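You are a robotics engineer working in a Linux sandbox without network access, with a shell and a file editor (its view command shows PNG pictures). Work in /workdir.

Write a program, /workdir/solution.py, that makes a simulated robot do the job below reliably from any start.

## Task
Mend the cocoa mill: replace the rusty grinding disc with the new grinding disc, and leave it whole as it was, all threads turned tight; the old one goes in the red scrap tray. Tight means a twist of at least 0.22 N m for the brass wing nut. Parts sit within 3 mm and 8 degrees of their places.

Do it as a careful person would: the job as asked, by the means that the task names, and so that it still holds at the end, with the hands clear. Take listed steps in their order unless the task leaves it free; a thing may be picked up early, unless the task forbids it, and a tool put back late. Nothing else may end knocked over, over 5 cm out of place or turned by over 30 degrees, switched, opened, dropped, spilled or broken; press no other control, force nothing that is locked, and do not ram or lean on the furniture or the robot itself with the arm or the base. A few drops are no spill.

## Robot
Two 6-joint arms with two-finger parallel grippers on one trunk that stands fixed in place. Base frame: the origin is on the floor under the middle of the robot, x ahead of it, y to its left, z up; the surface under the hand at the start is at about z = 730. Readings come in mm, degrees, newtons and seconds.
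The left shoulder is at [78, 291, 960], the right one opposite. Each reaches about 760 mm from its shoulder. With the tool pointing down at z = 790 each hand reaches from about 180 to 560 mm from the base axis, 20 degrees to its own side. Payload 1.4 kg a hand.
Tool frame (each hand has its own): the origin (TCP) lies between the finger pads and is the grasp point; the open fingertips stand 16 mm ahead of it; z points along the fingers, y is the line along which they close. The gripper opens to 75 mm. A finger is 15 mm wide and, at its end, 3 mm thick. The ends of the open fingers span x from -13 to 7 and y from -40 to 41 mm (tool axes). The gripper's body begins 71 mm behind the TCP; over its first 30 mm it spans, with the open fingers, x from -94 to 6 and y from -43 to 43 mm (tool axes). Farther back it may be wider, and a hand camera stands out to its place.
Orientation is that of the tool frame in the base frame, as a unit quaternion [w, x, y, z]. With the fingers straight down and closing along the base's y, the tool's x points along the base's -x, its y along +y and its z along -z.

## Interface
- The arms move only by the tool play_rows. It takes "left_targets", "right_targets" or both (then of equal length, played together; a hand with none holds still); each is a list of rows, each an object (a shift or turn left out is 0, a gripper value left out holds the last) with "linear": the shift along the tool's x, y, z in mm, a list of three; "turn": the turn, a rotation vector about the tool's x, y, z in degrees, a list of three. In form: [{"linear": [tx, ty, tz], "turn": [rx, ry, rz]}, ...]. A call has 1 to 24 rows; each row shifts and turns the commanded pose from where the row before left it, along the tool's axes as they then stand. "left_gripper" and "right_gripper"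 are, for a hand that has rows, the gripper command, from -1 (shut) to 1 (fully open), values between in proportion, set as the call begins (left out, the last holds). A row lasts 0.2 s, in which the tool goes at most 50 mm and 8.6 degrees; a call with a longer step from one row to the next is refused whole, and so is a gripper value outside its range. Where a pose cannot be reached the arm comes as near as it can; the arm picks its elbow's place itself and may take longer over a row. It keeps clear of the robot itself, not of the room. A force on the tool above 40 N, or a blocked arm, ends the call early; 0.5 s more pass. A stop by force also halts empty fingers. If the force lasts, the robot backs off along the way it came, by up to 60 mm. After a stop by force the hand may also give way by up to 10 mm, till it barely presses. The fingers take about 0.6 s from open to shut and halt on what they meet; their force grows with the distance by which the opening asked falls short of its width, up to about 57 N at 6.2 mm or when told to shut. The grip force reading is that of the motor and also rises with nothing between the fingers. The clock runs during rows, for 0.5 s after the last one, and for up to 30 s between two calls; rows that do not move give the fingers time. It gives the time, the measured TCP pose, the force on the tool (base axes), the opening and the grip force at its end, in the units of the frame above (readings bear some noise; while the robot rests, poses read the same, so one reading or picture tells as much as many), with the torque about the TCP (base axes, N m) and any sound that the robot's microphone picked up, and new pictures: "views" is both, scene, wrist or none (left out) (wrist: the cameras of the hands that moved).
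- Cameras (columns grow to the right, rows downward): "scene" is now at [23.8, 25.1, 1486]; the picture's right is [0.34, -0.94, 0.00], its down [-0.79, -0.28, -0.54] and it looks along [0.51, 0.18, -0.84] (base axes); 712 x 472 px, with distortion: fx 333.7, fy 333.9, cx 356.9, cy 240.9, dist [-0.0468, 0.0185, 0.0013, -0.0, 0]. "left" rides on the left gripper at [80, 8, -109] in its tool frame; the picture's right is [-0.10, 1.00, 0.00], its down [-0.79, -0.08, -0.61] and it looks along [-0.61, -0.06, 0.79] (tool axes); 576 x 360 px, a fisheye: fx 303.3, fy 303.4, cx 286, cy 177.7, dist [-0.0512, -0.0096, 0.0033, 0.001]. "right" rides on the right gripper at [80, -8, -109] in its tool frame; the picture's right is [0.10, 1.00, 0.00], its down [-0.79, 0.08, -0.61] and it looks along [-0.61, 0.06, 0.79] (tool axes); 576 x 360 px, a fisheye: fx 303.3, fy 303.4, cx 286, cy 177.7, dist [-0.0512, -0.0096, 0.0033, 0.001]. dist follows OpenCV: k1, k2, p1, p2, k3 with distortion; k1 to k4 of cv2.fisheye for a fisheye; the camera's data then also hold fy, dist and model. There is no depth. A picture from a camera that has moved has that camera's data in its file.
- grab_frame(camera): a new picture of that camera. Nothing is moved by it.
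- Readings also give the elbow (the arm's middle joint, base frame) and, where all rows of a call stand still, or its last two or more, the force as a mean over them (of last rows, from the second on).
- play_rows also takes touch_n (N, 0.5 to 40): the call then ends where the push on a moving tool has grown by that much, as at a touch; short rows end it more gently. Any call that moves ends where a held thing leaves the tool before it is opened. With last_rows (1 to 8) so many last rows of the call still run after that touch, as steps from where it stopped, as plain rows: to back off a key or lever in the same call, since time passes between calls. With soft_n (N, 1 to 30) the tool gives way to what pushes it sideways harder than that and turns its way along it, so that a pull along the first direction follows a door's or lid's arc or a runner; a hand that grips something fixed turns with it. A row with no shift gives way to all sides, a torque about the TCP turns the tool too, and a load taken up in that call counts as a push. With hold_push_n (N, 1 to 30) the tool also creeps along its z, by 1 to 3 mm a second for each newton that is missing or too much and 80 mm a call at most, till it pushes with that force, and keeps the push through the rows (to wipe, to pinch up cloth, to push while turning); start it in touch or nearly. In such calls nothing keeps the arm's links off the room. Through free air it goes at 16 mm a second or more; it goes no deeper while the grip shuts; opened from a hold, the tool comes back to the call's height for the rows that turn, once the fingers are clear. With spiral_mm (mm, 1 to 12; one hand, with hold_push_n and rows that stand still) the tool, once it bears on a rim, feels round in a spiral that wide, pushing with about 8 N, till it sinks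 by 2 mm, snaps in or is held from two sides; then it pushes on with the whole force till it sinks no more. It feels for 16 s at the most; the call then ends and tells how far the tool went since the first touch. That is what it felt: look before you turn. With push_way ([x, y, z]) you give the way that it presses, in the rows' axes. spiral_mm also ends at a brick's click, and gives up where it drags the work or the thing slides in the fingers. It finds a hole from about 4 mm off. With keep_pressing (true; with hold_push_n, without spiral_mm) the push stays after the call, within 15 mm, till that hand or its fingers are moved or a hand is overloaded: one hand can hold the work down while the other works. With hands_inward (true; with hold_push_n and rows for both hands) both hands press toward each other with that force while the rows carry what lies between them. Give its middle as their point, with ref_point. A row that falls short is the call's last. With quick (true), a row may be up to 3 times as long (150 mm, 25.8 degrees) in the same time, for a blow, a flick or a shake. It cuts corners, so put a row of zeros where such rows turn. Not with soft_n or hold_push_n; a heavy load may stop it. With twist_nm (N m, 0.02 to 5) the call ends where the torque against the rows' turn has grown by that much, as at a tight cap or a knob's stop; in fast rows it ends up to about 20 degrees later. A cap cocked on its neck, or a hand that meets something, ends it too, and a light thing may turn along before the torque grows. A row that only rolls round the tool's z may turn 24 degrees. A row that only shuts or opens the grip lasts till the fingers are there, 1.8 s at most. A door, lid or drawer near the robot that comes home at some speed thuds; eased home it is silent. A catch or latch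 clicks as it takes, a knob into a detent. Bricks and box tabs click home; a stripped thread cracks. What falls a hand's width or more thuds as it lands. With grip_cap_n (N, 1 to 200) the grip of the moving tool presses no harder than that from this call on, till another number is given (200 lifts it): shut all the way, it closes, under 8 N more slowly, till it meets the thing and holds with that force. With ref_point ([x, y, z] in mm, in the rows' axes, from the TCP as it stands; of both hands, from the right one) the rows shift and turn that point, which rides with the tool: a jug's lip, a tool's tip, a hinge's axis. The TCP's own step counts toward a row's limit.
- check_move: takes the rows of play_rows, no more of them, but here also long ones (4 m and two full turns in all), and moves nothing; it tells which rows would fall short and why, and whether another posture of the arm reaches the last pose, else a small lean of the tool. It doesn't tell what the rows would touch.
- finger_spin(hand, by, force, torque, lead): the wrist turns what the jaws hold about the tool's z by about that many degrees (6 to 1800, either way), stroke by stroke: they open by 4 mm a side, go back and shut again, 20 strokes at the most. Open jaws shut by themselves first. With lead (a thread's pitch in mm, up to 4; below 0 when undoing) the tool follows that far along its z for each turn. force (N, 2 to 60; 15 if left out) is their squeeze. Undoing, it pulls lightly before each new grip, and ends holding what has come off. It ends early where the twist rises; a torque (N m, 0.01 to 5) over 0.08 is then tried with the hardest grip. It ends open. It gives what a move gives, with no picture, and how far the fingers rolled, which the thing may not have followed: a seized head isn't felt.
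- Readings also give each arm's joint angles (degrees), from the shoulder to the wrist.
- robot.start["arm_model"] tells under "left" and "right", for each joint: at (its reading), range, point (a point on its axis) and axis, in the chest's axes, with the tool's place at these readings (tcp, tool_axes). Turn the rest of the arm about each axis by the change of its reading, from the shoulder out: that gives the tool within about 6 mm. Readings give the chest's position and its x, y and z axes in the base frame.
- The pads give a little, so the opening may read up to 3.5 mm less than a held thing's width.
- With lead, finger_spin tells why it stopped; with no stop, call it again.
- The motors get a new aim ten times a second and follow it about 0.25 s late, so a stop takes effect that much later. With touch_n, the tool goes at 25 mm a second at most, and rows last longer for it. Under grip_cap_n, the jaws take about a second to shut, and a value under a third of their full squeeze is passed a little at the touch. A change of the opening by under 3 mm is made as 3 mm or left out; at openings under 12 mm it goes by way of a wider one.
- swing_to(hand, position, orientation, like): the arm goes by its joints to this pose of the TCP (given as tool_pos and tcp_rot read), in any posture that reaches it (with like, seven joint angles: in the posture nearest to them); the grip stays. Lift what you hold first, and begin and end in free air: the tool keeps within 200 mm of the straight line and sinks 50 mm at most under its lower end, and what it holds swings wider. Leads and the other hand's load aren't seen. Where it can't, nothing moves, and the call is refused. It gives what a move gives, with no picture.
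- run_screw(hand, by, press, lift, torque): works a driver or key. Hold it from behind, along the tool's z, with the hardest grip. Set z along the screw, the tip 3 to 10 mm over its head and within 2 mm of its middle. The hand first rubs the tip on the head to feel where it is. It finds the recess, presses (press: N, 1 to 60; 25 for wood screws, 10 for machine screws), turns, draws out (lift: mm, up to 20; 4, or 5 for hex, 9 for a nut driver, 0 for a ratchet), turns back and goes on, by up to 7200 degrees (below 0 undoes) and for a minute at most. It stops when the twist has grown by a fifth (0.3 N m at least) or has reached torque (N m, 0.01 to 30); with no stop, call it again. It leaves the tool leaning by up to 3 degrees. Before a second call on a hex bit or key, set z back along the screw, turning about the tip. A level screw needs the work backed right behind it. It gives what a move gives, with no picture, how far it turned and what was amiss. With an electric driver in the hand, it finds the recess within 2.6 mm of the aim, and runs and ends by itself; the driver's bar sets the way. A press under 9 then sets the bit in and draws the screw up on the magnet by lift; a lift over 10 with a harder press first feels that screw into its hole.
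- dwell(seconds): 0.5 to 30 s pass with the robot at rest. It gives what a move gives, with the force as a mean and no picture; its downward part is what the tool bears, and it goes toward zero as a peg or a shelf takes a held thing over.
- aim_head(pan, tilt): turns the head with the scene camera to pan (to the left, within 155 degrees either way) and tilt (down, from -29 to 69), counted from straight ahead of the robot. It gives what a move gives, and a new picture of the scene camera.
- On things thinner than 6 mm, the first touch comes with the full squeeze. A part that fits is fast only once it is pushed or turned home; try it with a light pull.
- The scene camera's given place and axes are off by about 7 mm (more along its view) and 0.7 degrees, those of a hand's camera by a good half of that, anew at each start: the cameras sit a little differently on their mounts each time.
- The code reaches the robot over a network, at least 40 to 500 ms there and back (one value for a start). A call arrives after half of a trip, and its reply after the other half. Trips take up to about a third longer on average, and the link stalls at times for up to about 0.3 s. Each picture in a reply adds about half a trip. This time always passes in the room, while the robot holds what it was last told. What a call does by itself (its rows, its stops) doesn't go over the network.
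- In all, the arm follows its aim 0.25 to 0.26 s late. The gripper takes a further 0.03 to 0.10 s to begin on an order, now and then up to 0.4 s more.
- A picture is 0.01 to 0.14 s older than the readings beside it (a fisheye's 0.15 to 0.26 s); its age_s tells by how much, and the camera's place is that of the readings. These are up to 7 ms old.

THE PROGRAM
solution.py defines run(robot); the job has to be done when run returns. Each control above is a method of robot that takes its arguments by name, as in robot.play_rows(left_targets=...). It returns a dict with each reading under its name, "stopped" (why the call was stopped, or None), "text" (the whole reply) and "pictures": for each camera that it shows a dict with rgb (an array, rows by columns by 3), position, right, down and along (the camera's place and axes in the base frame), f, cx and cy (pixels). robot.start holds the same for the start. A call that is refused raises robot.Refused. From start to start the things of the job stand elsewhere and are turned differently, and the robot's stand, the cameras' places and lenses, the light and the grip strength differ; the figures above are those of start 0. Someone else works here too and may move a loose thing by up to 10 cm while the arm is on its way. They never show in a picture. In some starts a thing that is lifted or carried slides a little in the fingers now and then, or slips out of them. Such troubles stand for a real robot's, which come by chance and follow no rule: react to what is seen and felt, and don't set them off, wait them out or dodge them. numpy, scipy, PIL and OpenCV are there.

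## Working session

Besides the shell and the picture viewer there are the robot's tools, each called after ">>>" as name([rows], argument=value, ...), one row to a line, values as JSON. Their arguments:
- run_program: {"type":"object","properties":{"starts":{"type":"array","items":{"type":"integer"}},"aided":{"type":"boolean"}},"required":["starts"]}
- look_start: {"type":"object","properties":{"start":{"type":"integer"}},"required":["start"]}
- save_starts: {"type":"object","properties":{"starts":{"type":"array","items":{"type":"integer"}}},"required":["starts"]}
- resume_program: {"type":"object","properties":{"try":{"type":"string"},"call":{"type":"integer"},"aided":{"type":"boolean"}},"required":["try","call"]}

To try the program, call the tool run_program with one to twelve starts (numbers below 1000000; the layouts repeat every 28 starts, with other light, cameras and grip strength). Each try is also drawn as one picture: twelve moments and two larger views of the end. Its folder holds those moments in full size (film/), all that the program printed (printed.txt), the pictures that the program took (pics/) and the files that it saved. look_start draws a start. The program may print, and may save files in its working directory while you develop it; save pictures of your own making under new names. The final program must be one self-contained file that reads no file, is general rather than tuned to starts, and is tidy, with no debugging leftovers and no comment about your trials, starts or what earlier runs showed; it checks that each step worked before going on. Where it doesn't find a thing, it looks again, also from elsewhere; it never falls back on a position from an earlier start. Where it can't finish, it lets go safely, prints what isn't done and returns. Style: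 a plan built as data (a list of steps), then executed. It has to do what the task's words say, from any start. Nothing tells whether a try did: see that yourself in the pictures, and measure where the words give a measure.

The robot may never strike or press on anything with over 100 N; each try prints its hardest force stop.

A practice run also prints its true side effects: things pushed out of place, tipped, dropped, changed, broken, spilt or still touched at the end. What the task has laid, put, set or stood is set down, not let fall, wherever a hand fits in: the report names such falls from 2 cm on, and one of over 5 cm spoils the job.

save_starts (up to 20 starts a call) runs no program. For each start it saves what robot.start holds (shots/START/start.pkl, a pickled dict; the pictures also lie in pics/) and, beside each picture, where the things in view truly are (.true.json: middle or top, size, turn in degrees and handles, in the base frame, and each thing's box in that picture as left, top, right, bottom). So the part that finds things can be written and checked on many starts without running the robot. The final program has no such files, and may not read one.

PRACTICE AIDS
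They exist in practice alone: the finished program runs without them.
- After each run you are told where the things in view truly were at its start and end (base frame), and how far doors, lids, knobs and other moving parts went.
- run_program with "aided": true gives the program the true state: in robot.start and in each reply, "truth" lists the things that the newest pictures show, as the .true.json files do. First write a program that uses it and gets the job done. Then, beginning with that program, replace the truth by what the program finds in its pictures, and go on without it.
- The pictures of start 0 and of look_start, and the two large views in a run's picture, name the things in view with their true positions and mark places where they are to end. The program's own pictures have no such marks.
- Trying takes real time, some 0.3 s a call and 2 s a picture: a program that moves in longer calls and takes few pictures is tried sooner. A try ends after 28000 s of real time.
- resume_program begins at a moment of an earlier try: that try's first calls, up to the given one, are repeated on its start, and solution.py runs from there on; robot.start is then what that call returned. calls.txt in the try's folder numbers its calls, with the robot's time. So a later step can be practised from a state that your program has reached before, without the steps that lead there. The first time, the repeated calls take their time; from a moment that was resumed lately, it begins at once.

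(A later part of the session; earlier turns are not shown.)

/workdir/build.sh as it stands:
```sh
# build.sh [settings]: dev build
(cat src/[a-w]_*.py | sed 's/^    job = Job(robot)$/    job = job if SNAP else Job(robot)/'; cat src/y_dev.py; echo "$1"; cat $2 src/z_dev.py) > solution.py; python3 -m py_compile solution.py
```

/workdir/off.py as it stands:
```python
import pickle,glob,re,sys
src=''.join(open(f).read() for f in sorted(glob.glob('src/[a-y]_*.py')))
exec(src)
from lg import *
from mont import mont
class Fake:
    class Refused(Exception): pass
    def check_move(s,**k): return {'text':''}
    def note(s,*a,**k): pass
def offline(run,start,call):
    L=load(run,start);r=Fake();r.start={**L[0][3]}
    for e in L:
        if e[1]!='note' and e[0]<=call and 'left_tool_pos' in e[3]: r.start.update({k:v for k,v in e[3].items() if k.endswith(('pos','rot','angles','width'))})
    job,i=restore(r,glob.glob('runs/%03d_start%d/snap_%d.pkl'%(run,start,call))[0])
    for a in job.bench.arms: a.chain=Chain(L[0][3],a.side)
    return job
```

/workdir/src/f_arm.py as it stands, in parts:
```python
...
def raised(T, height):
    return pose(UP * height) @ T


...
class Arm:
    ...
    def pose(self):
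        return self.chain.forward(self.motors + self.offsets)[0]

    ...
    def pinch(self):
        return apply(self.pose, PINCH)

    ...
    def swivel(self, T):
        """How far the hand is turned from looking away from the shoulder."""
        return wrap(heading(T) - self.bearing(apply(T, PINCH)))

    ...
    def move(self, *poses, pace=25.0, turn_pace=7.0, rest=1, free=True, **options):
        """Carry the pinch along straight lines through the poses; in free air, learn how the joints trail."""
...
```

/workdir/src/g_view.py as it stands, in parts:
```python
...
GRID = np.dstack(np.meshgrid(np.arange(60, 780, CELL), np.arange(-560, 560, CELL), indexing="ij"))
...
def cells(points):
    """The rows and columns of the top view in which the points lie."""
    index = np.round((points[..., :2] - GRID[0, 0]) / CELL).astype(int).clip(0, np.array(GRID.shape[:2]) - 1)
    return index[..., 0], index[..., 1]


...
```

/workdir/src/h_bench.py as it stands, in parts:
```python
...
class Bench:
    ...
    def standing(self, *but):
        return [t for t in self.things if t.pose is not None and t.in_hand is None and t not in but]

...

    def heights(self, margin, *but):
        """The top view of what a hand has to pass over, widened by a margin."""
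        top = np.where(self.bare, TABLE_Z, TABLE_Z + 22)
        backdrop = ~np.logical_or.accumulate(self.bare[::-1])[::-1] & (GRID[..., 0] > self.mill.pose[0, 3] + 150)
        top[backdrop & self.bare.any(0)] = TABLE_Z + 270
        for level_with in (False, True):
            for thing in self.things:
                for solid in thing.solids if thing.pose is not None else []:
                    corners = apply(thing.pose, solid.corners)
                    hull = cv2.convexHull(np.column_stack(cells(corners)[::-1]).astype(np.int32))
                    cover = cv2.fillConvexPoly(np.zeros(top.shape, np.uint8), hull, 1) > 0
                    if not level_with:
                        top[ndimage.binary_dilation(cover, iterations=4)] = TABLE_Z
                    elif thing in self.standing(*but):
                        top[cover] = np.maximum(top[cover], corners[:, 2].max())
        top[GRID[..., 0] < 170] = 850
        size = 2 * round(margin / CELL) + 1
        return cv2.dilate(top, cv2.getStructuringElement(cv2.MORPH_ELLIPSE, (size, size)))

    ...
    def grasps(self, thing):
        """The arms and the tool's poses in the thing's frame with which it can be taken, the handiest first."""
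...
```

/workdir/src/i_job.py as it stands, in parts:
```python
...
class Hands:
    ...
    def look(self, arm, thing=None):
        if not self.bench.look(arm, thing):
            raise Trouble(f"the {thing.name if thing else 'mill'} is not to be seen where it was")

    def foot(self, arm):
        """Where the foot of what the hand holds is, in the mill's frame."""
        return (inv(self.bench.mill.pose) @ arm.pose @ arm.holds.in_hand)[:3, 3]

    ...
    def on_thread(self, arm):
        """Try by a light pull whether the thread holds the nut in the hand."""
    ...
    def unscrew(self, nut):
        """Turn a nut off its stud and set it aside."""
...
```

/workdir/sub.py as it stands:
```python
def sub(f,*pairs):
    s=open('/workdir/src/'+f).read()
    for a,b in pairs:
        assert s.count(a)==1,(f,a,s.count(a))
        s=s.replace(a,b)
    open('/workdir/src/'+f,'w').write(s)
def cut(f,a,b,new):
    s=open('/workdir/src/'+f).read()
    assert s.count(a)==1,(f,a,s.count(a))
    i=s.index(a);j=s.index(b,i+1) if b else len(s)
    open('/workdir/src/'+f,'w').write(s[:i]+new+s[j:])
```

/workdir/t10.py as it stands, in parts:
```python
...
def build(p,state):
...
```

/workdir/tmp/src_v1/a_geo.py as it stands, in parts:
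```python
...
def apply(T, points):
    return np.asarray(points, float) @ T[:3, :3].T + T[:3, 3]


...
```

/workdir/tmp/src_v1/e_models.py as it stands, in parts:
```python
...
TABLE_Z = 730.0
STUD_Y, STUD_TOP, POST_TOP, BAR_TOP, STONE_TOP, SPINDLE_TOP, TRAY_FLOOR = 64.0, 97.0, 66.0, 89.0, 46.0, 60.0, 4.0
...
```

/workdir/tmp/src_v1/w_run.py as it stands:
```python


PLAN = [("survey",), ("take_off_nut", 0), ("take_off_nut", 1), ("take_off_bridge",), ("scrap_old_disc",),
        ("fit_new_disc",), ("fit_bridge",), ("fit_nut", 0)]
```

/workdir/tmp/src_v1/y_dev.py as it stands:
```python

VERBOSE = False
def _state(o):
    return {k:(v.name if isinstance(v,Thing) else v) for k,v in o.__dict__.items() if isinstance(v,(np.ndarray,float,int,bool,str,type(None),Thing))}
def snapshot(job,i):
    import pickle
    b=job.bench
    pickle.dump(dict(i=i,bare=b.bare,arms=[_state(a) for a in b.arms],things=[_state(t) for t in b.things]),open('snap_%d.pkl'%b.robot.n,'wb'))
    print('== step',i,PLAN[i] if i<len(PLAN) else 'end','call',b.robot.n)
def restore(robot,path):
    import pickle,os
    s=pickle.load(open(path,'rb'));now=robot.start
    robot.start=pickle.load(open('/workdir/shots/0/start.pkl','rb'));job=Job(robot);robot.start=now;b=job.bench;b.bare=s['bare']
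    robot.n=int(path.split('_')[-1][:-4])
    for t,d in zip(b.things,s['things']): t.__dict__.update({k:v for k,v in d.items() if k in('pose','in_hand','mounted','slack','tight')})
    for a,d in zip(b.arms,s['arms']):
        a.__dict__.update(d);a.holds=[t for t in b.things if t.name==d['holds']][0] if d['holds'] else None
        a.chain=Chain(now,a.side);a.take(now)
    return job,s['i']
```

```bash
cd /workdir && cat src/i_job.py
```

```text
TWIST = 0.32    # N m beyond the wrist's own friction to which the nuts are turned; the task asks for 0.22


class Hands:
    """Ways of handling the things on the bench."""

    def __init__(self, bench):
        self.bench = bench

    def look(self, arm, thing=None):
        if not self.bench.look(arm, thing):
            raise Trouble(f"the {thing.name if thing else 'mill'} is not to be seen where it was")

    def foot(self, arm):
        """Where the foot of what the hand holds is, in the mill's frame."""
        return (inv(self.bench.mill.pose) @ arm.pose @ arm.holds.in_hand)[:3, 3]

    def settle(self, arm, goal, thing=None, within=1.0, rounds=4, least=0):
        """Look and trim till the hand is at the pose that goal() gives."""
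        for done in range(rounds + 1):
            self.look(arm, thing)
            T = goal()
            points = apply(arm.holds.in_hand, arm.holds.holes) if arm.holds else PINCH + [(0, 20, 0), (0, -20, 0)]
            miss = np.linalg.norm((apply(T, points) - apply(arm.pose, points)) * (1, 1, 0.4), axis=1).max()
            print('   settle', self.bench.robot.n, '%.1f' % miss, arm.pinch - apply(T, PINCH), rotvec(arm.pose[:3, :3] @ T[:3, :3].T)) if VERBOSE else 0  #dev
            if miss > 15:
                raise Trouble("the hand is far from where it should be")
            if (miss < within and done >= least) or done == rounds:
                return
            arm.trim(T)

    def approach(self, arm, thing, grasp):
        """Bring the open fingers round a thing."""
        arm.grip(thing.width + 22, 2)
        for _ in range(4):
            expected = thing.pose
            self.bench.travel(arm, raised(expected @ grasp, 45))
            self.look(arm, thing)
            turn = wrap(heading(thing.pose) - heading(expected), thing.period) if thing.period else 0
            thing.pose = pose(thing.pose[:3, 3], (0, 0, heading(expected) + turn))
            if np.linalg.norm(thing.pose[:3, 3] - expected[:3, 3]) > 25 or abs(turn) > 20:
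                raise Trouble(f"the {thing.name} has been moved")
            if np.linalg.norm((arm.pinch - apply(thing.pose @ grasp, PINCH))[:2]) < 15:
                break
        arm.move(raised(thing.pose @ grasp, 40), raised(thing.pose @ grasp, 14), pace=10)
        self.settle(arm, lambda: raised(thing.pose @ grasp, 14), thing, within=4, rounds=1)
        arm.move(thing.pose @ grasp, pace=4, rest=2)
        self.settle(arm, lambda: thing.pose @ grasp, thing, within=1.5, rounds=3)

    def close_on(self, arm, thing):
        arm.grip(0)
        if abs(arm.width - thing.width) > 4:
            raise Trouble(f"the fingers have missed the {thing.name}")
        arm.holds, thing.in_hand = thing, inv(arm.pose) @ thing.pose

    def let_go(self, arm):
        thing = arm.holds
        T = arm.pose @ thing.in_hand
        thing.pose = pose(thing.pose[:3, 3], (0, 0, heading(T))) if thing.mounted else T
        arm.holds, thing.in_hand, arm.load = None, None, 0.0
        arm.grip(thing.width + 22)

    def release(self, arm):
        """Let the support take over the weight, open and draw back."""
        arm.load = 0.0
        arm.move(raised(arm.pose, -1), free=False)
        self.let_go(arm)
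        arm.move(raised(arm.goal, 45), pace=10)

    def lift(self, arm, height):
        """Raise what the hand holds straight up."""
        thing, start = arm.holds, arm.pose
        arm.goal, arm.load, thing.mounted = start, thing.weight, False
        arm.move(raised(start, height), pace=5, rest=2, free=False)
        if arm.miss[2] < -20:
            raise Trouble(f"the {thing.name} does not come away")
        self.bench.look(arm)

    def take(self, thing, places):
        """Pick a thing up in such a way that it can be brought to one of the places; return the arm."""
        bench = self.bench
        bench.head_view()
        route = bench.route(thing, places)
        way = route or bench.route(thing, bench.shared_places)
        if way is None:
            raise Trouble(f"there is no way to take the {thing.name}")
        arm, grasp = way
        print(' take', thing.name, arm.side, 'swivel %.0f lean %.0f' % (arm.swivel(thing.pose @ grasp), np.degrees(np.arccos(-grasp[2, 2]))), thing.pose[:3, 3])  #dev
        self.approach(arm, thing, grasp)
        self.close_on(arm, thing)
        self.lift(arm, 45 if thing.mounted else 25)
        if route is None:
            self.lower(arm, self.carry(arm, bench.shared_places, 35))
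            raise Trouble(f"the {thing.name} had to be set down for a better grasp")
        return arm

    def carry(self, arm, places, height):
        """Bring what the hand holds to a height over the first of the places that will do; return that."""
        thing = arm.holds
        place = self.bench.place_for(arm, thing, inv(thing.in_hand), places)
        if place is None:
            raise Trouble(f"there is no place for the {thing.name}")
        self.bench.travel(arm, raised(place, height) @ inv(thing.in_hand))
        return place

    def press_down(self, arm, farthest, step=4.0, lag=4.5):
        """Go down in steps till the hand stays behind, as it does when something bears it."""
        before = arm.miss[2]
        for _ in range(int(farthest / step)):
            arm.move(raised(arm.goal, -step), pace=3, free=False)
            if arm.miss[2] - before > lag:
                return
        raise Trouble(f"nothing bears the {arm.holds.name}")

    def lower(self, arm, place):
        """Set what the hand holds down on a place, feeling for it, and let go."""
        thing = arm.holds
        self.bench.look(arm)
        arm.move(raised(place, 25) @ inv(thing.in_hand), raised(place, 10) @ inv(thing.in_hand), pace=6, free=False)
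        self.press_down(arm, 40)
        print(' lowered', thing.name, (arm.pose @ thing.in_hand)[:3, 3] - place[:3, 3], arm.miss)  #dev
        if (arm.pose @ thing.in_hand)[2, 3] > place[2, 3] + 11:
            self.bench.bare[np.linalg.norm(GRID - place[:2, 3], axis=-1) < 40] = False
            raise Trouble(f"something lies where the {thing.name} was to go")
        self.release(arm)
        thing.pose, thing.slack = level(thing.pose, place[2, 3]), 4.0
        self.look(arm, thing)

    def set_aside(self, arm):
        self.lower(arm, self.carry(arm, self.bench.free_places, 35))

    def offer(self, arm, seat, entry):
        """Line what the hand holds up with its seat, and bring it down over the height at which it enters."""
        thing = arm.holds

        def at(height):
            return raised(seat, TABLE_Z + height - seat[2, 3]) @ inv(thing.in_hand)

        if self.foot(arm)[2] > entry + 30:
            self.look(arm)
            height = max(entry + 15, STUD_TOP - 10)
            arm.move(raised(at(height), arm.pose[2, 3] - at(height)[2, 3]), at(height), pace=6)
        self.look(arm)
        arm.move(at(entry + 12), at(entry + 5), pace=4, rest=2)
        self.settle(arm, lambda: at(entry + 5), within=0.9, rounds=5, least=1)
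        arm.trim(at(entry + 5), 13)
        self.look(arm)
        self.report(arm, 'offered', False)  #dev

    def leave(self, arm, seat):
        """Let go of a part that is on its seat, and see that it stays there."""
        thing = arm.holds
        thing.pose, thing.mounted = seat, True
        self.release(arm)
        self.look(arm, thing)

    def report(self, arm, tag, look=True):  #dev
        if look: self.bench.look(arm)  #dev
        P = inv(self.bench.mill.pose) @ arm.pose @ arm.holds.in_hand  #dev
        print(' ', self.bench.robot.n, tag, P[:3, 3], 'tilt', rotvec(P[:3, :3] @ rot((0, 0, -heading(P))))[:2], 'yaw %.1f' % heading(P), 'F', arm.force, 'Tz %.2f' % arm.torque[2])  #dev

    # Wing nuts

    def stroke_for(self, nut):
        """The arm and the lean with which a nut on its stud is best turned."""
        centre = apply(nut.pose, UP * nut.pinch)

        def merit(arm, lean):
            poses = [hand_at(centre + UP * 8, arm.bearing(centre) + swivel, lean) for swivel in (-90, 0, 90)]
            distance = np.linalg.norm(centre[:2] - arm.chain.base[:2])
            return min(10, *map(arm.room, poses)) - abs(lean - 10) / 10 - distance / 100

        return max(itertools.product(self.bench.arms, (5, 10, 15, 20)), key=lambda option: merit(*option))

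    @staticmethod
    def wing_grasp(arm, nut, lean, swivel):
        """The tool's pose across the wing tips with the swivel nearest to the given one."""
        centre = apply(nut.pose, UP * nut.pinch)
        yaw = arm.bearing(centre) + swivel
        return hand_at(centre, yaw + wrap(heading(nut.pose) - yaw, 180), lean)

    @staticmethod
    def sweep(arm, centre, angle, rise=0.0, **options):
        """Turn the hand about the upright through centre."""
        start, n = arm.goal, int(abs(angle) / 30) + 1
        arm.move(*[raised(turned(start, centre, angle * t), rise * t) for t in np.arange(1, n + 1) / n], **options)

    def seize(self, nut):
        """Take a nut on its stud by the wing tips; return the arm and its lean."""
        arm, lean = self.stroke_for(nut)
        for other in self.bench.arms:
            if other is not arm:
                self.bench.rest(other)
        self.approach(arm, nut, inv(nut.pose) @ self.wing_grasp(arm, nut, lean, 0))
        self.close_on(arm, nut)
        return arm, lean

    def regrip(self, arm, nut, lean, swivel):
        """Let go of a nut on its stud, turn back and take it again."""
        self.let_go(arm)
        arm.goal = arm.pose
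        swivel = arm.swivel(self.wing_grasp(arm, nut, lean, np.sign(swivel) * 10))
        self.sweep(arm, nut.pose[:3, 3], swivel - arm.swivel(arm.goal), 2, turn_pace=15, quick=True, rest=2)
        self.settle(arm, lambda: self.wing_grasp(arm, nut, lean, swivel), nut, within=2, rounds=2)
        self.close_on(arm, nut)
        arm.goal = self.wing_grasp(arm, nut, lean, swivel)

    def on_thread(self, arm):
        """Try by a light pull whether the thread holds the nut in the hand."""
        arm.goal, before = arm.pose, arm.pinch[2]
        arm.move(raised(arm.goal, 8), rest=2, free=False)
        print('  pull at %.1f: %.1f' % (self.foot(arm)[2], arm.pinch[2] - before))  #dev
        if arm.pinch[2] - before > 3.5:
            return False
        arm.move(raised(arm.goal, -8), free=False)
        return True

    def unscrew(self, nut):
        """Turn a nut off its stud and set it aside."""
        self.bench.head_view()
        arm, lean = self.seize(nut)
        for _ in range(24):
            self.sweep(arm, nut.pose[:3, 3], max(0, 90 - arm.swivel(arm.goal)), 0.6, free=False)
            if nut.pose[2, 3] - TABLE_Z > STUD_TOP - 3.5 and not self.on_thread(arm):
                self.lift(arm, 20)
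                return self.set_aside(arm)
            self.regrip(arm, nut, lean, -90)
        raise Trouble(f"the {nut.name} does not come off")

    @staticmethod
    def twist(arm):
        """The torque on a nut: the reading less the wrist's own friction, which shows while the nut runs free."""
        return arm.torque[2] - np.median([0.12, *arm.idle_twists])

    def tightening_stroke(self, arm, nut):
        """Turn a nut as far as the wrist goes, in small steps where it resists; say if it is tight."""
        wary_until = arm.swivel(arm.pose) - 2
        while arm.swivel(arm.goal) > -88:
            if self.twist(arm) > 0.08 or arm.swivel(arm.pose) > wary_until:
                self.sweep(arm, nut.pose[:3, 3], -1.5, free=False)
            else:
                angle = min(45, arm.swivel(arm.goal) + 90)
                try:
                    self.sweep(arm, nut.pose[:3, 3], -angle, turn_pace=3.5, free=False, twist_nm=0.15)
                    arm.idle_twists.append(arm.torque[2])
                except Trouble as stop:
                    print('  stop', self.bench.robot.n, '%.2f' % arm.torque[2], str(stop)[:70])  #dev
                    if "torque" not in str(stop):
                        raise
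                    wary_until = arm.swivel(arm.pose) - 4
            if nut.width - arm.width > 4:
                raise Trouble(f"the fingers have slipped on the {nut.name}")
            first = self.twist(arm)
            print('  twist %.2f at %.1f' % (first, arm.swivel(arm.pose))) if first > 0.15 else 0  #dev
            if first > TWIST:
                arm.grip(0, 2)
                if first + self.twist(arm) > 2 * TWIST:
                    print(f"The {nut.name} bears a twist of {(first + self.twist(arm)) / 2:.2f} N m.")
                    return True
        return False

    def screw_on(self, nut):
        arm, lean = self.seize(nut)
        for _ in range(24):
            if self.tightening_stroke(arm, nut):
                self.release(arm)
                return self.look(arm, nut)
            self.regrip(arm, nut, lean, 90)
        raise Trouble(f"the {nut.name} does not get tight")

    def clear(self, arm):
        """After a mishap: set down what the hand still holds, open it and draw back."""
        thing = arm.holds
        if thing:
            arm.grip(0, 3)
            if abs(arm.width - thing.width) > 4:
                self.let_go(arm)
            elif thing.mounted:
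                self.release(arm)
            else:
                self.lift(arm, 15)
                self.set_aside(arm)
        if arm.width < 45:
            arm.grip(60)
        self.bench.rest(arm)


class Job:
    """The steps of mending the mill. Each takes up from whatever state a mishap has left."""

    def __init__(self, robot):
        self.bench = Bench(robot)
        self.hands = Hands(self.bench)

    def survey(self):
        bench = self.bench
        seats = {bench.old: (0, STONE_TOP), bench.bridge: (0, POST_TOP),
                 bench.nuts[0]: (STUD_Y, BAR_TOP), bench.nuts[1]: (-STUD_Y, BAR_TOP)}
        if bench.mill.pose is None:
            bench.mill.shell = sum((placed(part.solids, pose((0, *seat))) for part, seat in seats.items()), MILL)
            bench.find(bench.mill)
        for part, seat in seats.items():
            part.pose, part.mounted = bench.at(*seat), True
        bench.find(bench.tray)
        bench.find(bench.new)

    def take_off_nut(self, number):
        if self.bench.nuts[number].mounted:
            self.hands.unscrew(self.bench.nuts[number])

    def take_off_bridge(self):
        if self.bench.bridge.mounted:
            self.hands.set_aside(self.hands.take(self.bench.bridge, self.bench.free_places))

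    def scrap_old_disc(self):
        bench, hands = self.bench, self.hands

        def in_tray(arm, thing, grasp):
            point = bench.tray.pose[:3, 3] + UP * TRAY_FLOOR
            return [[bench.facing(arm, grasp, point, swivel)] for swivel in (0, -30, 30, -60, 60)]

        if not bench.scrapped():
            arm = hands.take(bench.old, in_tray)
            hands.carry(arm, in_tray, 60)
            hands.look(arm, bench.tray)
            hands.carry(arm, in_tray, 45)
            hands.look(arm, bench.tray)
            hands.lower(arm, hands.carry(arm, in_tray, 40))
        if not bench.scrapped():
            raise Trouble("the rusty disc is not in the tray")

    def fit_new_disc(self):
        """The square hole cannot be seen from above, so the disc is turned on the spindle's tip till it drops."""
        bench, hands, disc = self.bench, self.hands, self.bench.new
        centre = bench.at(0, STONE_TOP)[:3, 3]

        def on_spindle(arm, thing, grasp):
            return [[bench.facing(arm, grasp, centre, swivel) for swivel in (50, 0, -52)]]

        if bench.seated(disc, STONE_TOP):
            return
        arm = hands.take(disc, on_spindle)
        seat = hands.carry(arm, on_spindle, STUD_TOP + 18 - STONE_TOP)
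        for _ in range(7):
            hands.offer(arm, seat, SPINDLE_TOP)
            arm.load = 0.0
            while (hands.foot(arm)[2] > SPINDLE_TOP - 5 and np.linalg.norm(hands.foot(arm)[:2]) < 2.2
                   and arm.swivel(arm.goal) > -50):
                hands.sweep(arm, centre, -4, turn_pace=1.5, free=False)
            hands.report(arm, 'turned')  #dev
            if hands.foot(arm)[2] <= SPINDLE_TOP - 5:
                arm.goal = arm.pose
                hands.press_down(arm, 36, 6, 8)
                hands.look(arm)
                hands.report(arm, 'home', False)  #dev
                if hands.foot(arm)[2] < STONE_TOP + 3:
                    return hands.leave(arm, seat)
            swivel = arm.swivel(arm.pose)
            arm.goal, arm.load = arm.pose, disc.weight
            arm.move(raised(arm.goal, SPINDLE_TOP + 14 - hands.foot(arm)[2]), pace=5, free=False)
            seat = bench.facing(arm, inv(disc.in_hand), centre, min(swivel + 6, 50) if swivel > -45 else 50)
            hands.sweep(arm, centre, wrap(heading(seat @ inv(disc.in_hand)) - heading(arm.goal)), free=False)
        raise Trouble("the new disc does not go onto the spindle")

    def fit_bridge(self):
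        bench, hands, bridge = self.bench, self.hands, self.bench.bridge

        def on_posts(arm, thing, grasp):
            return [[bench.at(0, POST_TOP, yaw)] for yaw in (0, 180)]

        if bench.seated(bridge, POST_TOP):
            return
        arm = hands.take(bridge, on_posts)
        seat = hands.carry(arm, on_posts, STUD_TOP + 25 - POST_TOP)
        for _ in range(6):
            hands.offer(arm, seat, STUD_TOP)
            if hands.foot(arm)[2] < STUD_TOP - 2.5:
                hands.press_down(arm, 56, 7, 10)
                hands.look(arm)
                hands.report(arm, 'home', False)  #dev
                if hands.foot(arm)[2] < POST_TOP + 2.5:
                    return hands.leave(arm, seat)
            arm.goal = arm.pose
            arm.move(raised(arm.goal, STUD_TOP + 14 - hands.foot(arm)[2]), pace=5, free=False)
        raise Trouble("the bridge does not go onto the studs")

    def start_nut(self, nut, y):
        bench, hands = self.bench, self.hands
        tip = bench.at(y, STUD_TOP)[:3, 3]

        def on_stud(arm, thing, grasp):
            return [[bench.facing(arm, grasp, tip, swivel) for swivel in (90, 0, -90)]]

        arm = hands.take(nut, on_stud)
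        seat = hands.carry(arm, on_stud, 32)
        for _ in range(6):
            hands.offer(arm, seat, STUD_TOP)
            if np.linalg.norm(hands.foot(arm)[:2] - (0, y)) < 2.2:
                hands.sweep(arm, tip, -180, turn_pace=5, free=False)
                if hands.on_thread(arm):
                    return hands.leave(arm, raised(seat, -1))
            arm.goal = arm.pose
            arm.move(raised(arm.goal, 14), pace=5, free=False)
            hands.sweep(arm, tip, 90 - arm.swivel(arm.goal), free=False)
        raise Trouble(f"the {nut.name} does not catch the thread")

    def fit_nut(self, number):
        nut = self.bench.nuts[number]
        if not nut.mounted:
            self.start_nut(nut, (STUD_Y, -STUD_Y)[number])
        self.hands.screw_on(nut)
        if not self.bench.seated(nut, BAR_TOP):
            self.hands.unscrew(nut)
            raise Trouble(f"the {nut.name} got tight above the bridge")

    def stand_clear(self):
        self.bench.head_view()

    def recover(self):
        """Empty the hands, and see anew where the loose things are."""
        for arm in self.bench.arms:
            self.hands.clear(arm)
        if self.bench.mill.pose is not None:
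            self.bench.review()
```

```bash
cd /workdir && cat src/w_run.py src/y_dev.py src/z_dev.py; ls runs; ls shots | head -50
```

```text
PLAN = [
    ("find the mill, the scrap tray and the new disc", Job.survey),
    ("take off the first wing nut", Job.take_off_nut, 0),
    ("take off the second wing nut", Job.take_off_nut, 1),
    ("take off the bridge", Job.take_off_bridge),
    ("put the rusty disc in the scrap tray", Job.scrap_old_disc),
    ("put the new disc on the spindle", Job.fit_new_disc),
    ("put the bridge back", Job.fit_bridge),
    ("screw on the first wing nut", Job.fit_nut, 0),
    ("screw on the second wing nut", Job.fit_nut, 1),
    ("check that the first wing nut is still tight", Job.fit_nut, 0),
    ("draw back and look the work over", Job.stand_clear),
]
ATTEMPTS = 6


def succeeds(robot, words, action, *arguments):
    try:
        action(*arguments)
        return True
    except (Trouble, robot.Refused) as trouble:
        print(f"Could not {words}: {trouble}")
        print('   at call', robot.n); _tb.print_exc(limit=-4, file=_sys.stdout) if VERBOSE else 0  #dev
        return False


def run(robot):
    if SNAP: job, first = restore(robot, SNAP)  #dev
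    else: first = 0  #dev
    job = Job(robot)
    for number, (words, step, *arguments) in enumerate(PLAN):
        if number < first: continue  #dev
        snapshot(job, number)  #dev
        if number >= LAST: return  #dev
        for _ in range(ATTEMPTS):
            if succeeds(robot, words, step, job, *arguments):
                break
            if STOP: return snapshot(job, number)  #dev
            any(succeeds(robot, "get ready again", job.recover) for _ in range(3))
        else:
            print("Not done:", "; ".join(later[0] for later in PLAN[number:]))
            return
    print("The mill is mended.")

import sys as _sys
VERBOSE, STOP, LAST, SNAP = False, False, 99, None
def _state(o):
    return {k:(v.name if isinstance(v,Thing) else v) for k,v in o.__dict__.items() if isinstance(v,(np.ndarray,float,int,bool,str,type(None),Thing)) or k=='idle_twists'}
def snapshot(job,i):
    import pickle
    b=job.bench
    pickle.dump(dict(i=i,bare=b.bare,arms=[_state(a) for a in b.arms],things=[_state(t) for t in b.things]),open('snap_%d.pkl'%b.robot.n,'wb'))
    print('== step',i,PLAN[i][0],'call',b.robot.n)
def resumed(robot,job):
    return restore(robot,SNAP) if SNAP else (job,0)
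def restore(robot,path):
    import pickle,os
    s=pickle.load(open(path,'rb'));now=robot.start
    robot.start=pickle.load(open('/workdir/shots/0/start.pkl','rb'));job=Job(robot);robot.start=now;b=job.bench;b.bare=s['bare']
    robot.n=int(path.split('_')[-1][:-4])
    for t,d in zip(b.things,s['things']): t.__dict__.update({k:v for k,v in d.items() if k in('pose','in_hand','mounted','slack','lost')})
    for a,d in zip(b.arms,s['arms']):
        a.__dict__.update(d);a.holds=[t for t in b.things if t.name==d['holds']][0] if d['holds'] else None
        a.chain=Chain(now,a.side);a.take(now)
        if 'lensdata' in d: a.lens.focal,a.lens.centre,a.lens.dist=d['lensdata'][:2],d['lensdata'][2:4],d['lensdata'][4:];a.lens._rays=None
    return job,s['i']


import pickle as _pk, traceback as _tb, time as _tm
np.set_printoptions(precision=1, suppress=True, linewidth=170)
class _Log:
    def __init__(s, robot):
        s._r = robot; s.start = robot.start; s.Refused = robot.Refused
        s._f = open('log.pkl', 'wb'); s.n = 0; s.truth = None; s._put('start', {}, robot.start)
    def _put(s, name, kw, r):
        r = dict(r)
        if r.get('pictures'):
            r['pictures'] = {c: {**p, 'rgb': cv2.imencode('.png', p['rgb'])[1]} for c, p in r['pictures'].items()}
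        _pk.dump((s.n, name, kw, r), s._f); s._f.flush()
    def note(s, tag, **kw):
        _pk.dump((s.n, 'note', tag, kw), s._f); s._f.flush()
    def __getattr__(s, name):
        def call(**kw):
            r = getattr(s._r, name)(**kw); s.n += 1; s._put(name, kw, r); s.truth = r.get('truth') or getattr(s, 'truth', None); return r
        return call
_run = run
def run(robot):
    _run(_Log(robot))
003_start3
004_start1
005_start9
006_start2
007_start2
008_start14
009_start3
010_start3
011_start3
012_start3
013_start3
014_start3
015_start3
016_start3
017_start0
017_start14
017_start21
017_start5
0
1
10
11
12
13
14
15
16
17
18
19
2
20
21
22
23
24
25
26
27
3
4
5
6
7
8
9
```

```bash
cd /workdir && ls runs/017_start14 runs/017_start0 | head -80; cat runs/017_start0/printed.txt | cut -c1-170 | head -150
```

```text
runs/017_start0:
calls.txt
film
film.png
log.pkl
pics
printed.txt
snap_0.pkl
snap_10.pkl
snap_156.pkl
snap_304.pkl
snap_339.pkl
snap_377.pkl
snap_425.pkl
snap_468.pkl
snap_657.pkl
snap_860.pkl
snap_882.pkl
solution.py

runs/017_start14:
calls.txt
film
film.png
log.pkl
pics
printed.txt
snap_0.pkl
snap_10.pkl
snap_162.pkl
solution.py
== step 0 find the mill, the scrap tray and the new disc call 0
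  spot mill 0.78 0.64 [439.4  69.2 724.9]
  spot scrap tray 0.64 0.88 [444.4 247.  722.7]
  spot new disc 0.88 0.64 [586.  -16.8 730.4]
== step 1 take off the first wing nut call 10
  pull at 96.8: 2.3
  pull at 97.8: 2.3
  pull at 98.3: 2.1
  pull at 97.8: 2.2
  pull at 107.1: 7.7
 lowered first wing nut [-1.3  0.2 -1.7] [-1.3  0.2  4.3]
== step 2 take off the second wing nut call 156
  pull at 96.3: 1.6
  pull at 97.0: 1.8
  pull at 97.5: 1.9
  pull at 98.4: 1.5
  pull at 111.2: 11.9
 lowered second wing nut [-4.2  0.7 -1.7] [-4.1  0.7  4.3]
== step 3 take off the bridge call 304
 take bridge left swivel 31 lean 10 [439.4  69.2 796. ]
 lowered bridge [ 0.7 -0.5 -5.5] [ 0.4 -0.3 12.5]
== step 4 put the rusty disc in the scrap tray call 339
 take rusty disc left swivel 0 lean 10 [439.4  69.2 776. ]
 lowered rusty disc [0.6 1.3 0.7] [0.6 1.2 6.7]
== step 5 put the new disc on the spindle call 377
 take new disc right swivel 0 lean 32 [586.  -16.8 730. ]
  416 offered [ 0.4  0.5 52.5] tilt [0.7 0.2] yaw 66.4 F [-0.7 -0.4 -0.5] Tz -0.03
  417 turned [ 0.5  0.3 52. ] tilt [ 0.3 -0. ] yaw 66.4 F [-0.7 -0.4 -0.5] Tz -0.03
  421 home [ 0.5  0.3 45.5] tilt [-0.8 -0.1] yaw 66.4 F [ 1.7  0.9 11.2] Tz 0.05
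== step 6 put the bridge back call 425
 take bridge left swivel -43 lean 10 [390.5 -70.9 730. ]
  457 offered [ 0.4  0.3 90. ] tilt [-0.1  0.5] yaw 0.0 F [ 0.4 -1.  -0.7] Tz 0.02
  464 home [-0.   0.8 65.3] tilt [-0.   1.2] yaw -0.1 F [ 2.4 -2.6 10.8] Tz 0.10
== step 7 screw on the first wing nut call 468
 take first wing nut left swivel 1 lean 10 [313.7  40.3 730. ]
  499 offered [ 0.6 63.9 96.5] tilt [ 0.7 -0.5] yaw 65.4 F [ 0.6 -1.   6.6] Tz 0.02
  pull at 99.4: 1.7
  stop 649 -0.19 stopped in row 13 (left hand): the torque grew by the amount asked; th
  twist 0.40 at -37.8
The first wing nut bears a twist of 0.35 N m.
== step 8 screw on the second wing nut call 657
 take second wing nut left swivel 2 lean 10 [313.7 115.7 730. ]
  696 offered [ -0.  -65.   96.8] tilt [0.6 0. ] yaw 51.5 F [ 3.8 -3.1  7.6] Tz -0.05
  pull at 99.3: 2.2
  stop 847 -0.06 stopped in row 13 (left hand): the torque grew by the amount asked; th
  twist 0.19 at -40.8
  twist 0.31 at -42.0
  twist 0.33 at -43.0
  twist 0.30 at -44.4
  twist 0.37 at -45.7
  twist 0.40 at -47.1
The second wing nut bears a twist of 0.38 N m.
== step 9 check that the first wing nut is still tight call 860
  twist 0.27 at -36.3
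  twist 0.26 at -37.6
  twist 0.34 at -39.2
  twist 0.37 at -40.4
The first wing nut bears a twist of 0.33 N m.
== step 10 draw back and look the work over call 882
The mill is mended.
```

View /workdir/start0/pics/000_scene.png

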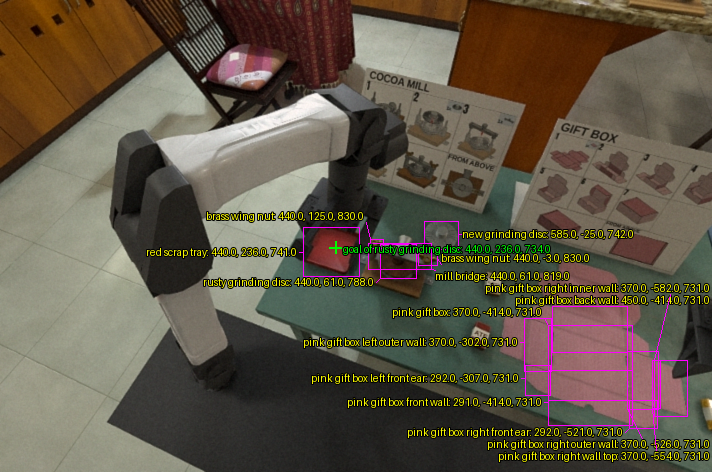

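```bash
cd /workdir && cat > tmp/e1.py <<'EOF'
import sys; sys.path.insert(0,'/workdir')
from sub import *
cut('h_bench.py','    def heights(self','        top[GRID[..., 0] < 170] = 850','''    def heights(self, margin, *but):
        """The top view of what a hand has to pass over, widened by a margin."""
        covers = []
        for thing in self.things:
            for solid in thing.solids if thing.pose is not None else []:
                corners = apply(thing.pose, solid.corners)
                hull = cv2.convexHull(np.column_stack(cells(corners)[::-1]).astype(np.int32))
                cover = cv2.fillConvexPoly(np.zeros(self.bare.shape, np.uint8), hull, 1) > 0
                covers.append((cover, corners[:, 2].max() if thing in self.standing(*but) else TABLE_Z))
        known = ndimage.binary_dilation(np.any([cover for cover, _ in covers], 0), iterations=5)
        clutter = ndimage.binary_opening(~self.bare & ~known, np.ones((3, 3)))
        backdrop = ~np.logical_or.accumulate(self.bare[::-1])[::-1] & (GRID[..., 0] > self.mill.pose[0, 3] + 150)
        top = TABLE_Z + clutter * np.where(backdrop & self.bare.any(0), 270, 22)
        for cover, height in covers:
            top[cover] = np.maximum(top[cover], height)
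''')
cut('i_job.py','    def on_thread(self','    def unscrew(','''    def on_thread(self, arm):
        """Try by a light pull whether the thread holds the nut in the hand."""
        arm.goal, before = arm.pose, arm.pinch[2]
        arm.move(raised(arm.goal, 18), pace=10, rest=2, free=False)
        rise = arm.pinch[2] - before  #dev
        self.bench.look(arm)
        print('  pull', self.bench.robot.n, 'foot %.1f rise %.1f' % (self.foot(arm)[2], rise))  #dev
        if self.foot(arm)[2] > STUD_TOP + 5:
            return False
        arm.move(raised(arm.goal, -18), pace=10, free=False)
        return True

''')
sub('i_job.py',('        arm.goal, before = arm.pose, arm.pinch[2]\n','        arm.goal = arm.pose\n        before = arm.pinch[2]  #dev\n'))
sub('z_dev.py',('_run = run\n','''_print = print
def print(*a, **k):
    s = ' '.join(map(str, a))
    with open('dev.txt', 'a') as f: f.write(s + '\\n')
    if s.startswith(('Could not', 'Not done', 'The mill')): _print(s[:150])
_run = run
'''))
EOF
python3 tmp/e1.py && cat > res.sh <<'EOF'
# res.sh RUN START CALL [settings] [extra file]
d=/workdir/runs/$(printf %03d $1)_start$2
sh build.sh "SNAP='$d/snap_$3.pkl'; $4" $5; basename $d
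EOF
cat > t20.py <<'EOF'
from off import *
job=offline(17,5,422);b=job.bench
import time;t=time.time()
print([(a.side,round(a.swivel(b.nuts[0].pose@g))) for a,g in b.grasps(b.nuts[0])][:6],time.time()-t)
EOF
python3 t20.py; sh build.sh; grep -n "Someone\|slip\|slid" runs/*/calls.txt runs/*/printed.txt | head; head -c 600 runs/017_start0/calls.txt; tail -n 2 runs/017_start0/calls.txt | cut -c1-200
```

```text
[('right', -2), ('right', -2), ('right', -2), ('right', -2)] 0.5898518562316895
1 3.5 s play_rows
2 4.6 s swing_to
3 6.5 s play_rows
4 7.7 s swing_to
5 9.3 s aim_head
6 10.0 s grab_frame
7 14.6 s aim_head
8 15.2 s grab_frame
9 18.1 s aim_head
10 18.7 s grab_frame
11 21.3 s aim_head
12 22.0 s grab_frame
13 24.5 s play_rows
14 30.3 s play_rows
15 32.9 s play_rows
16 33.3 s grab_frame
17 36.8 s play_rows
18 37.2 s grab_frame
19 40.1 s play_rows
20 40.5 s grab_frame
21 44.0 s play_rows
22 44.5 s grab_frame
23 48.7 s play_rows
24 49.1 s grab_frame
25 52.0 s play_rows
26 55.7 s play_rows
27 57.6 s play_rows
28 61.4 s play_rows
29 61.8 s grab_frame
30 64.8 s play_rows
31 70.6 s 886 2107.8 s aim_head
887 2108.4 s grab_frame
```

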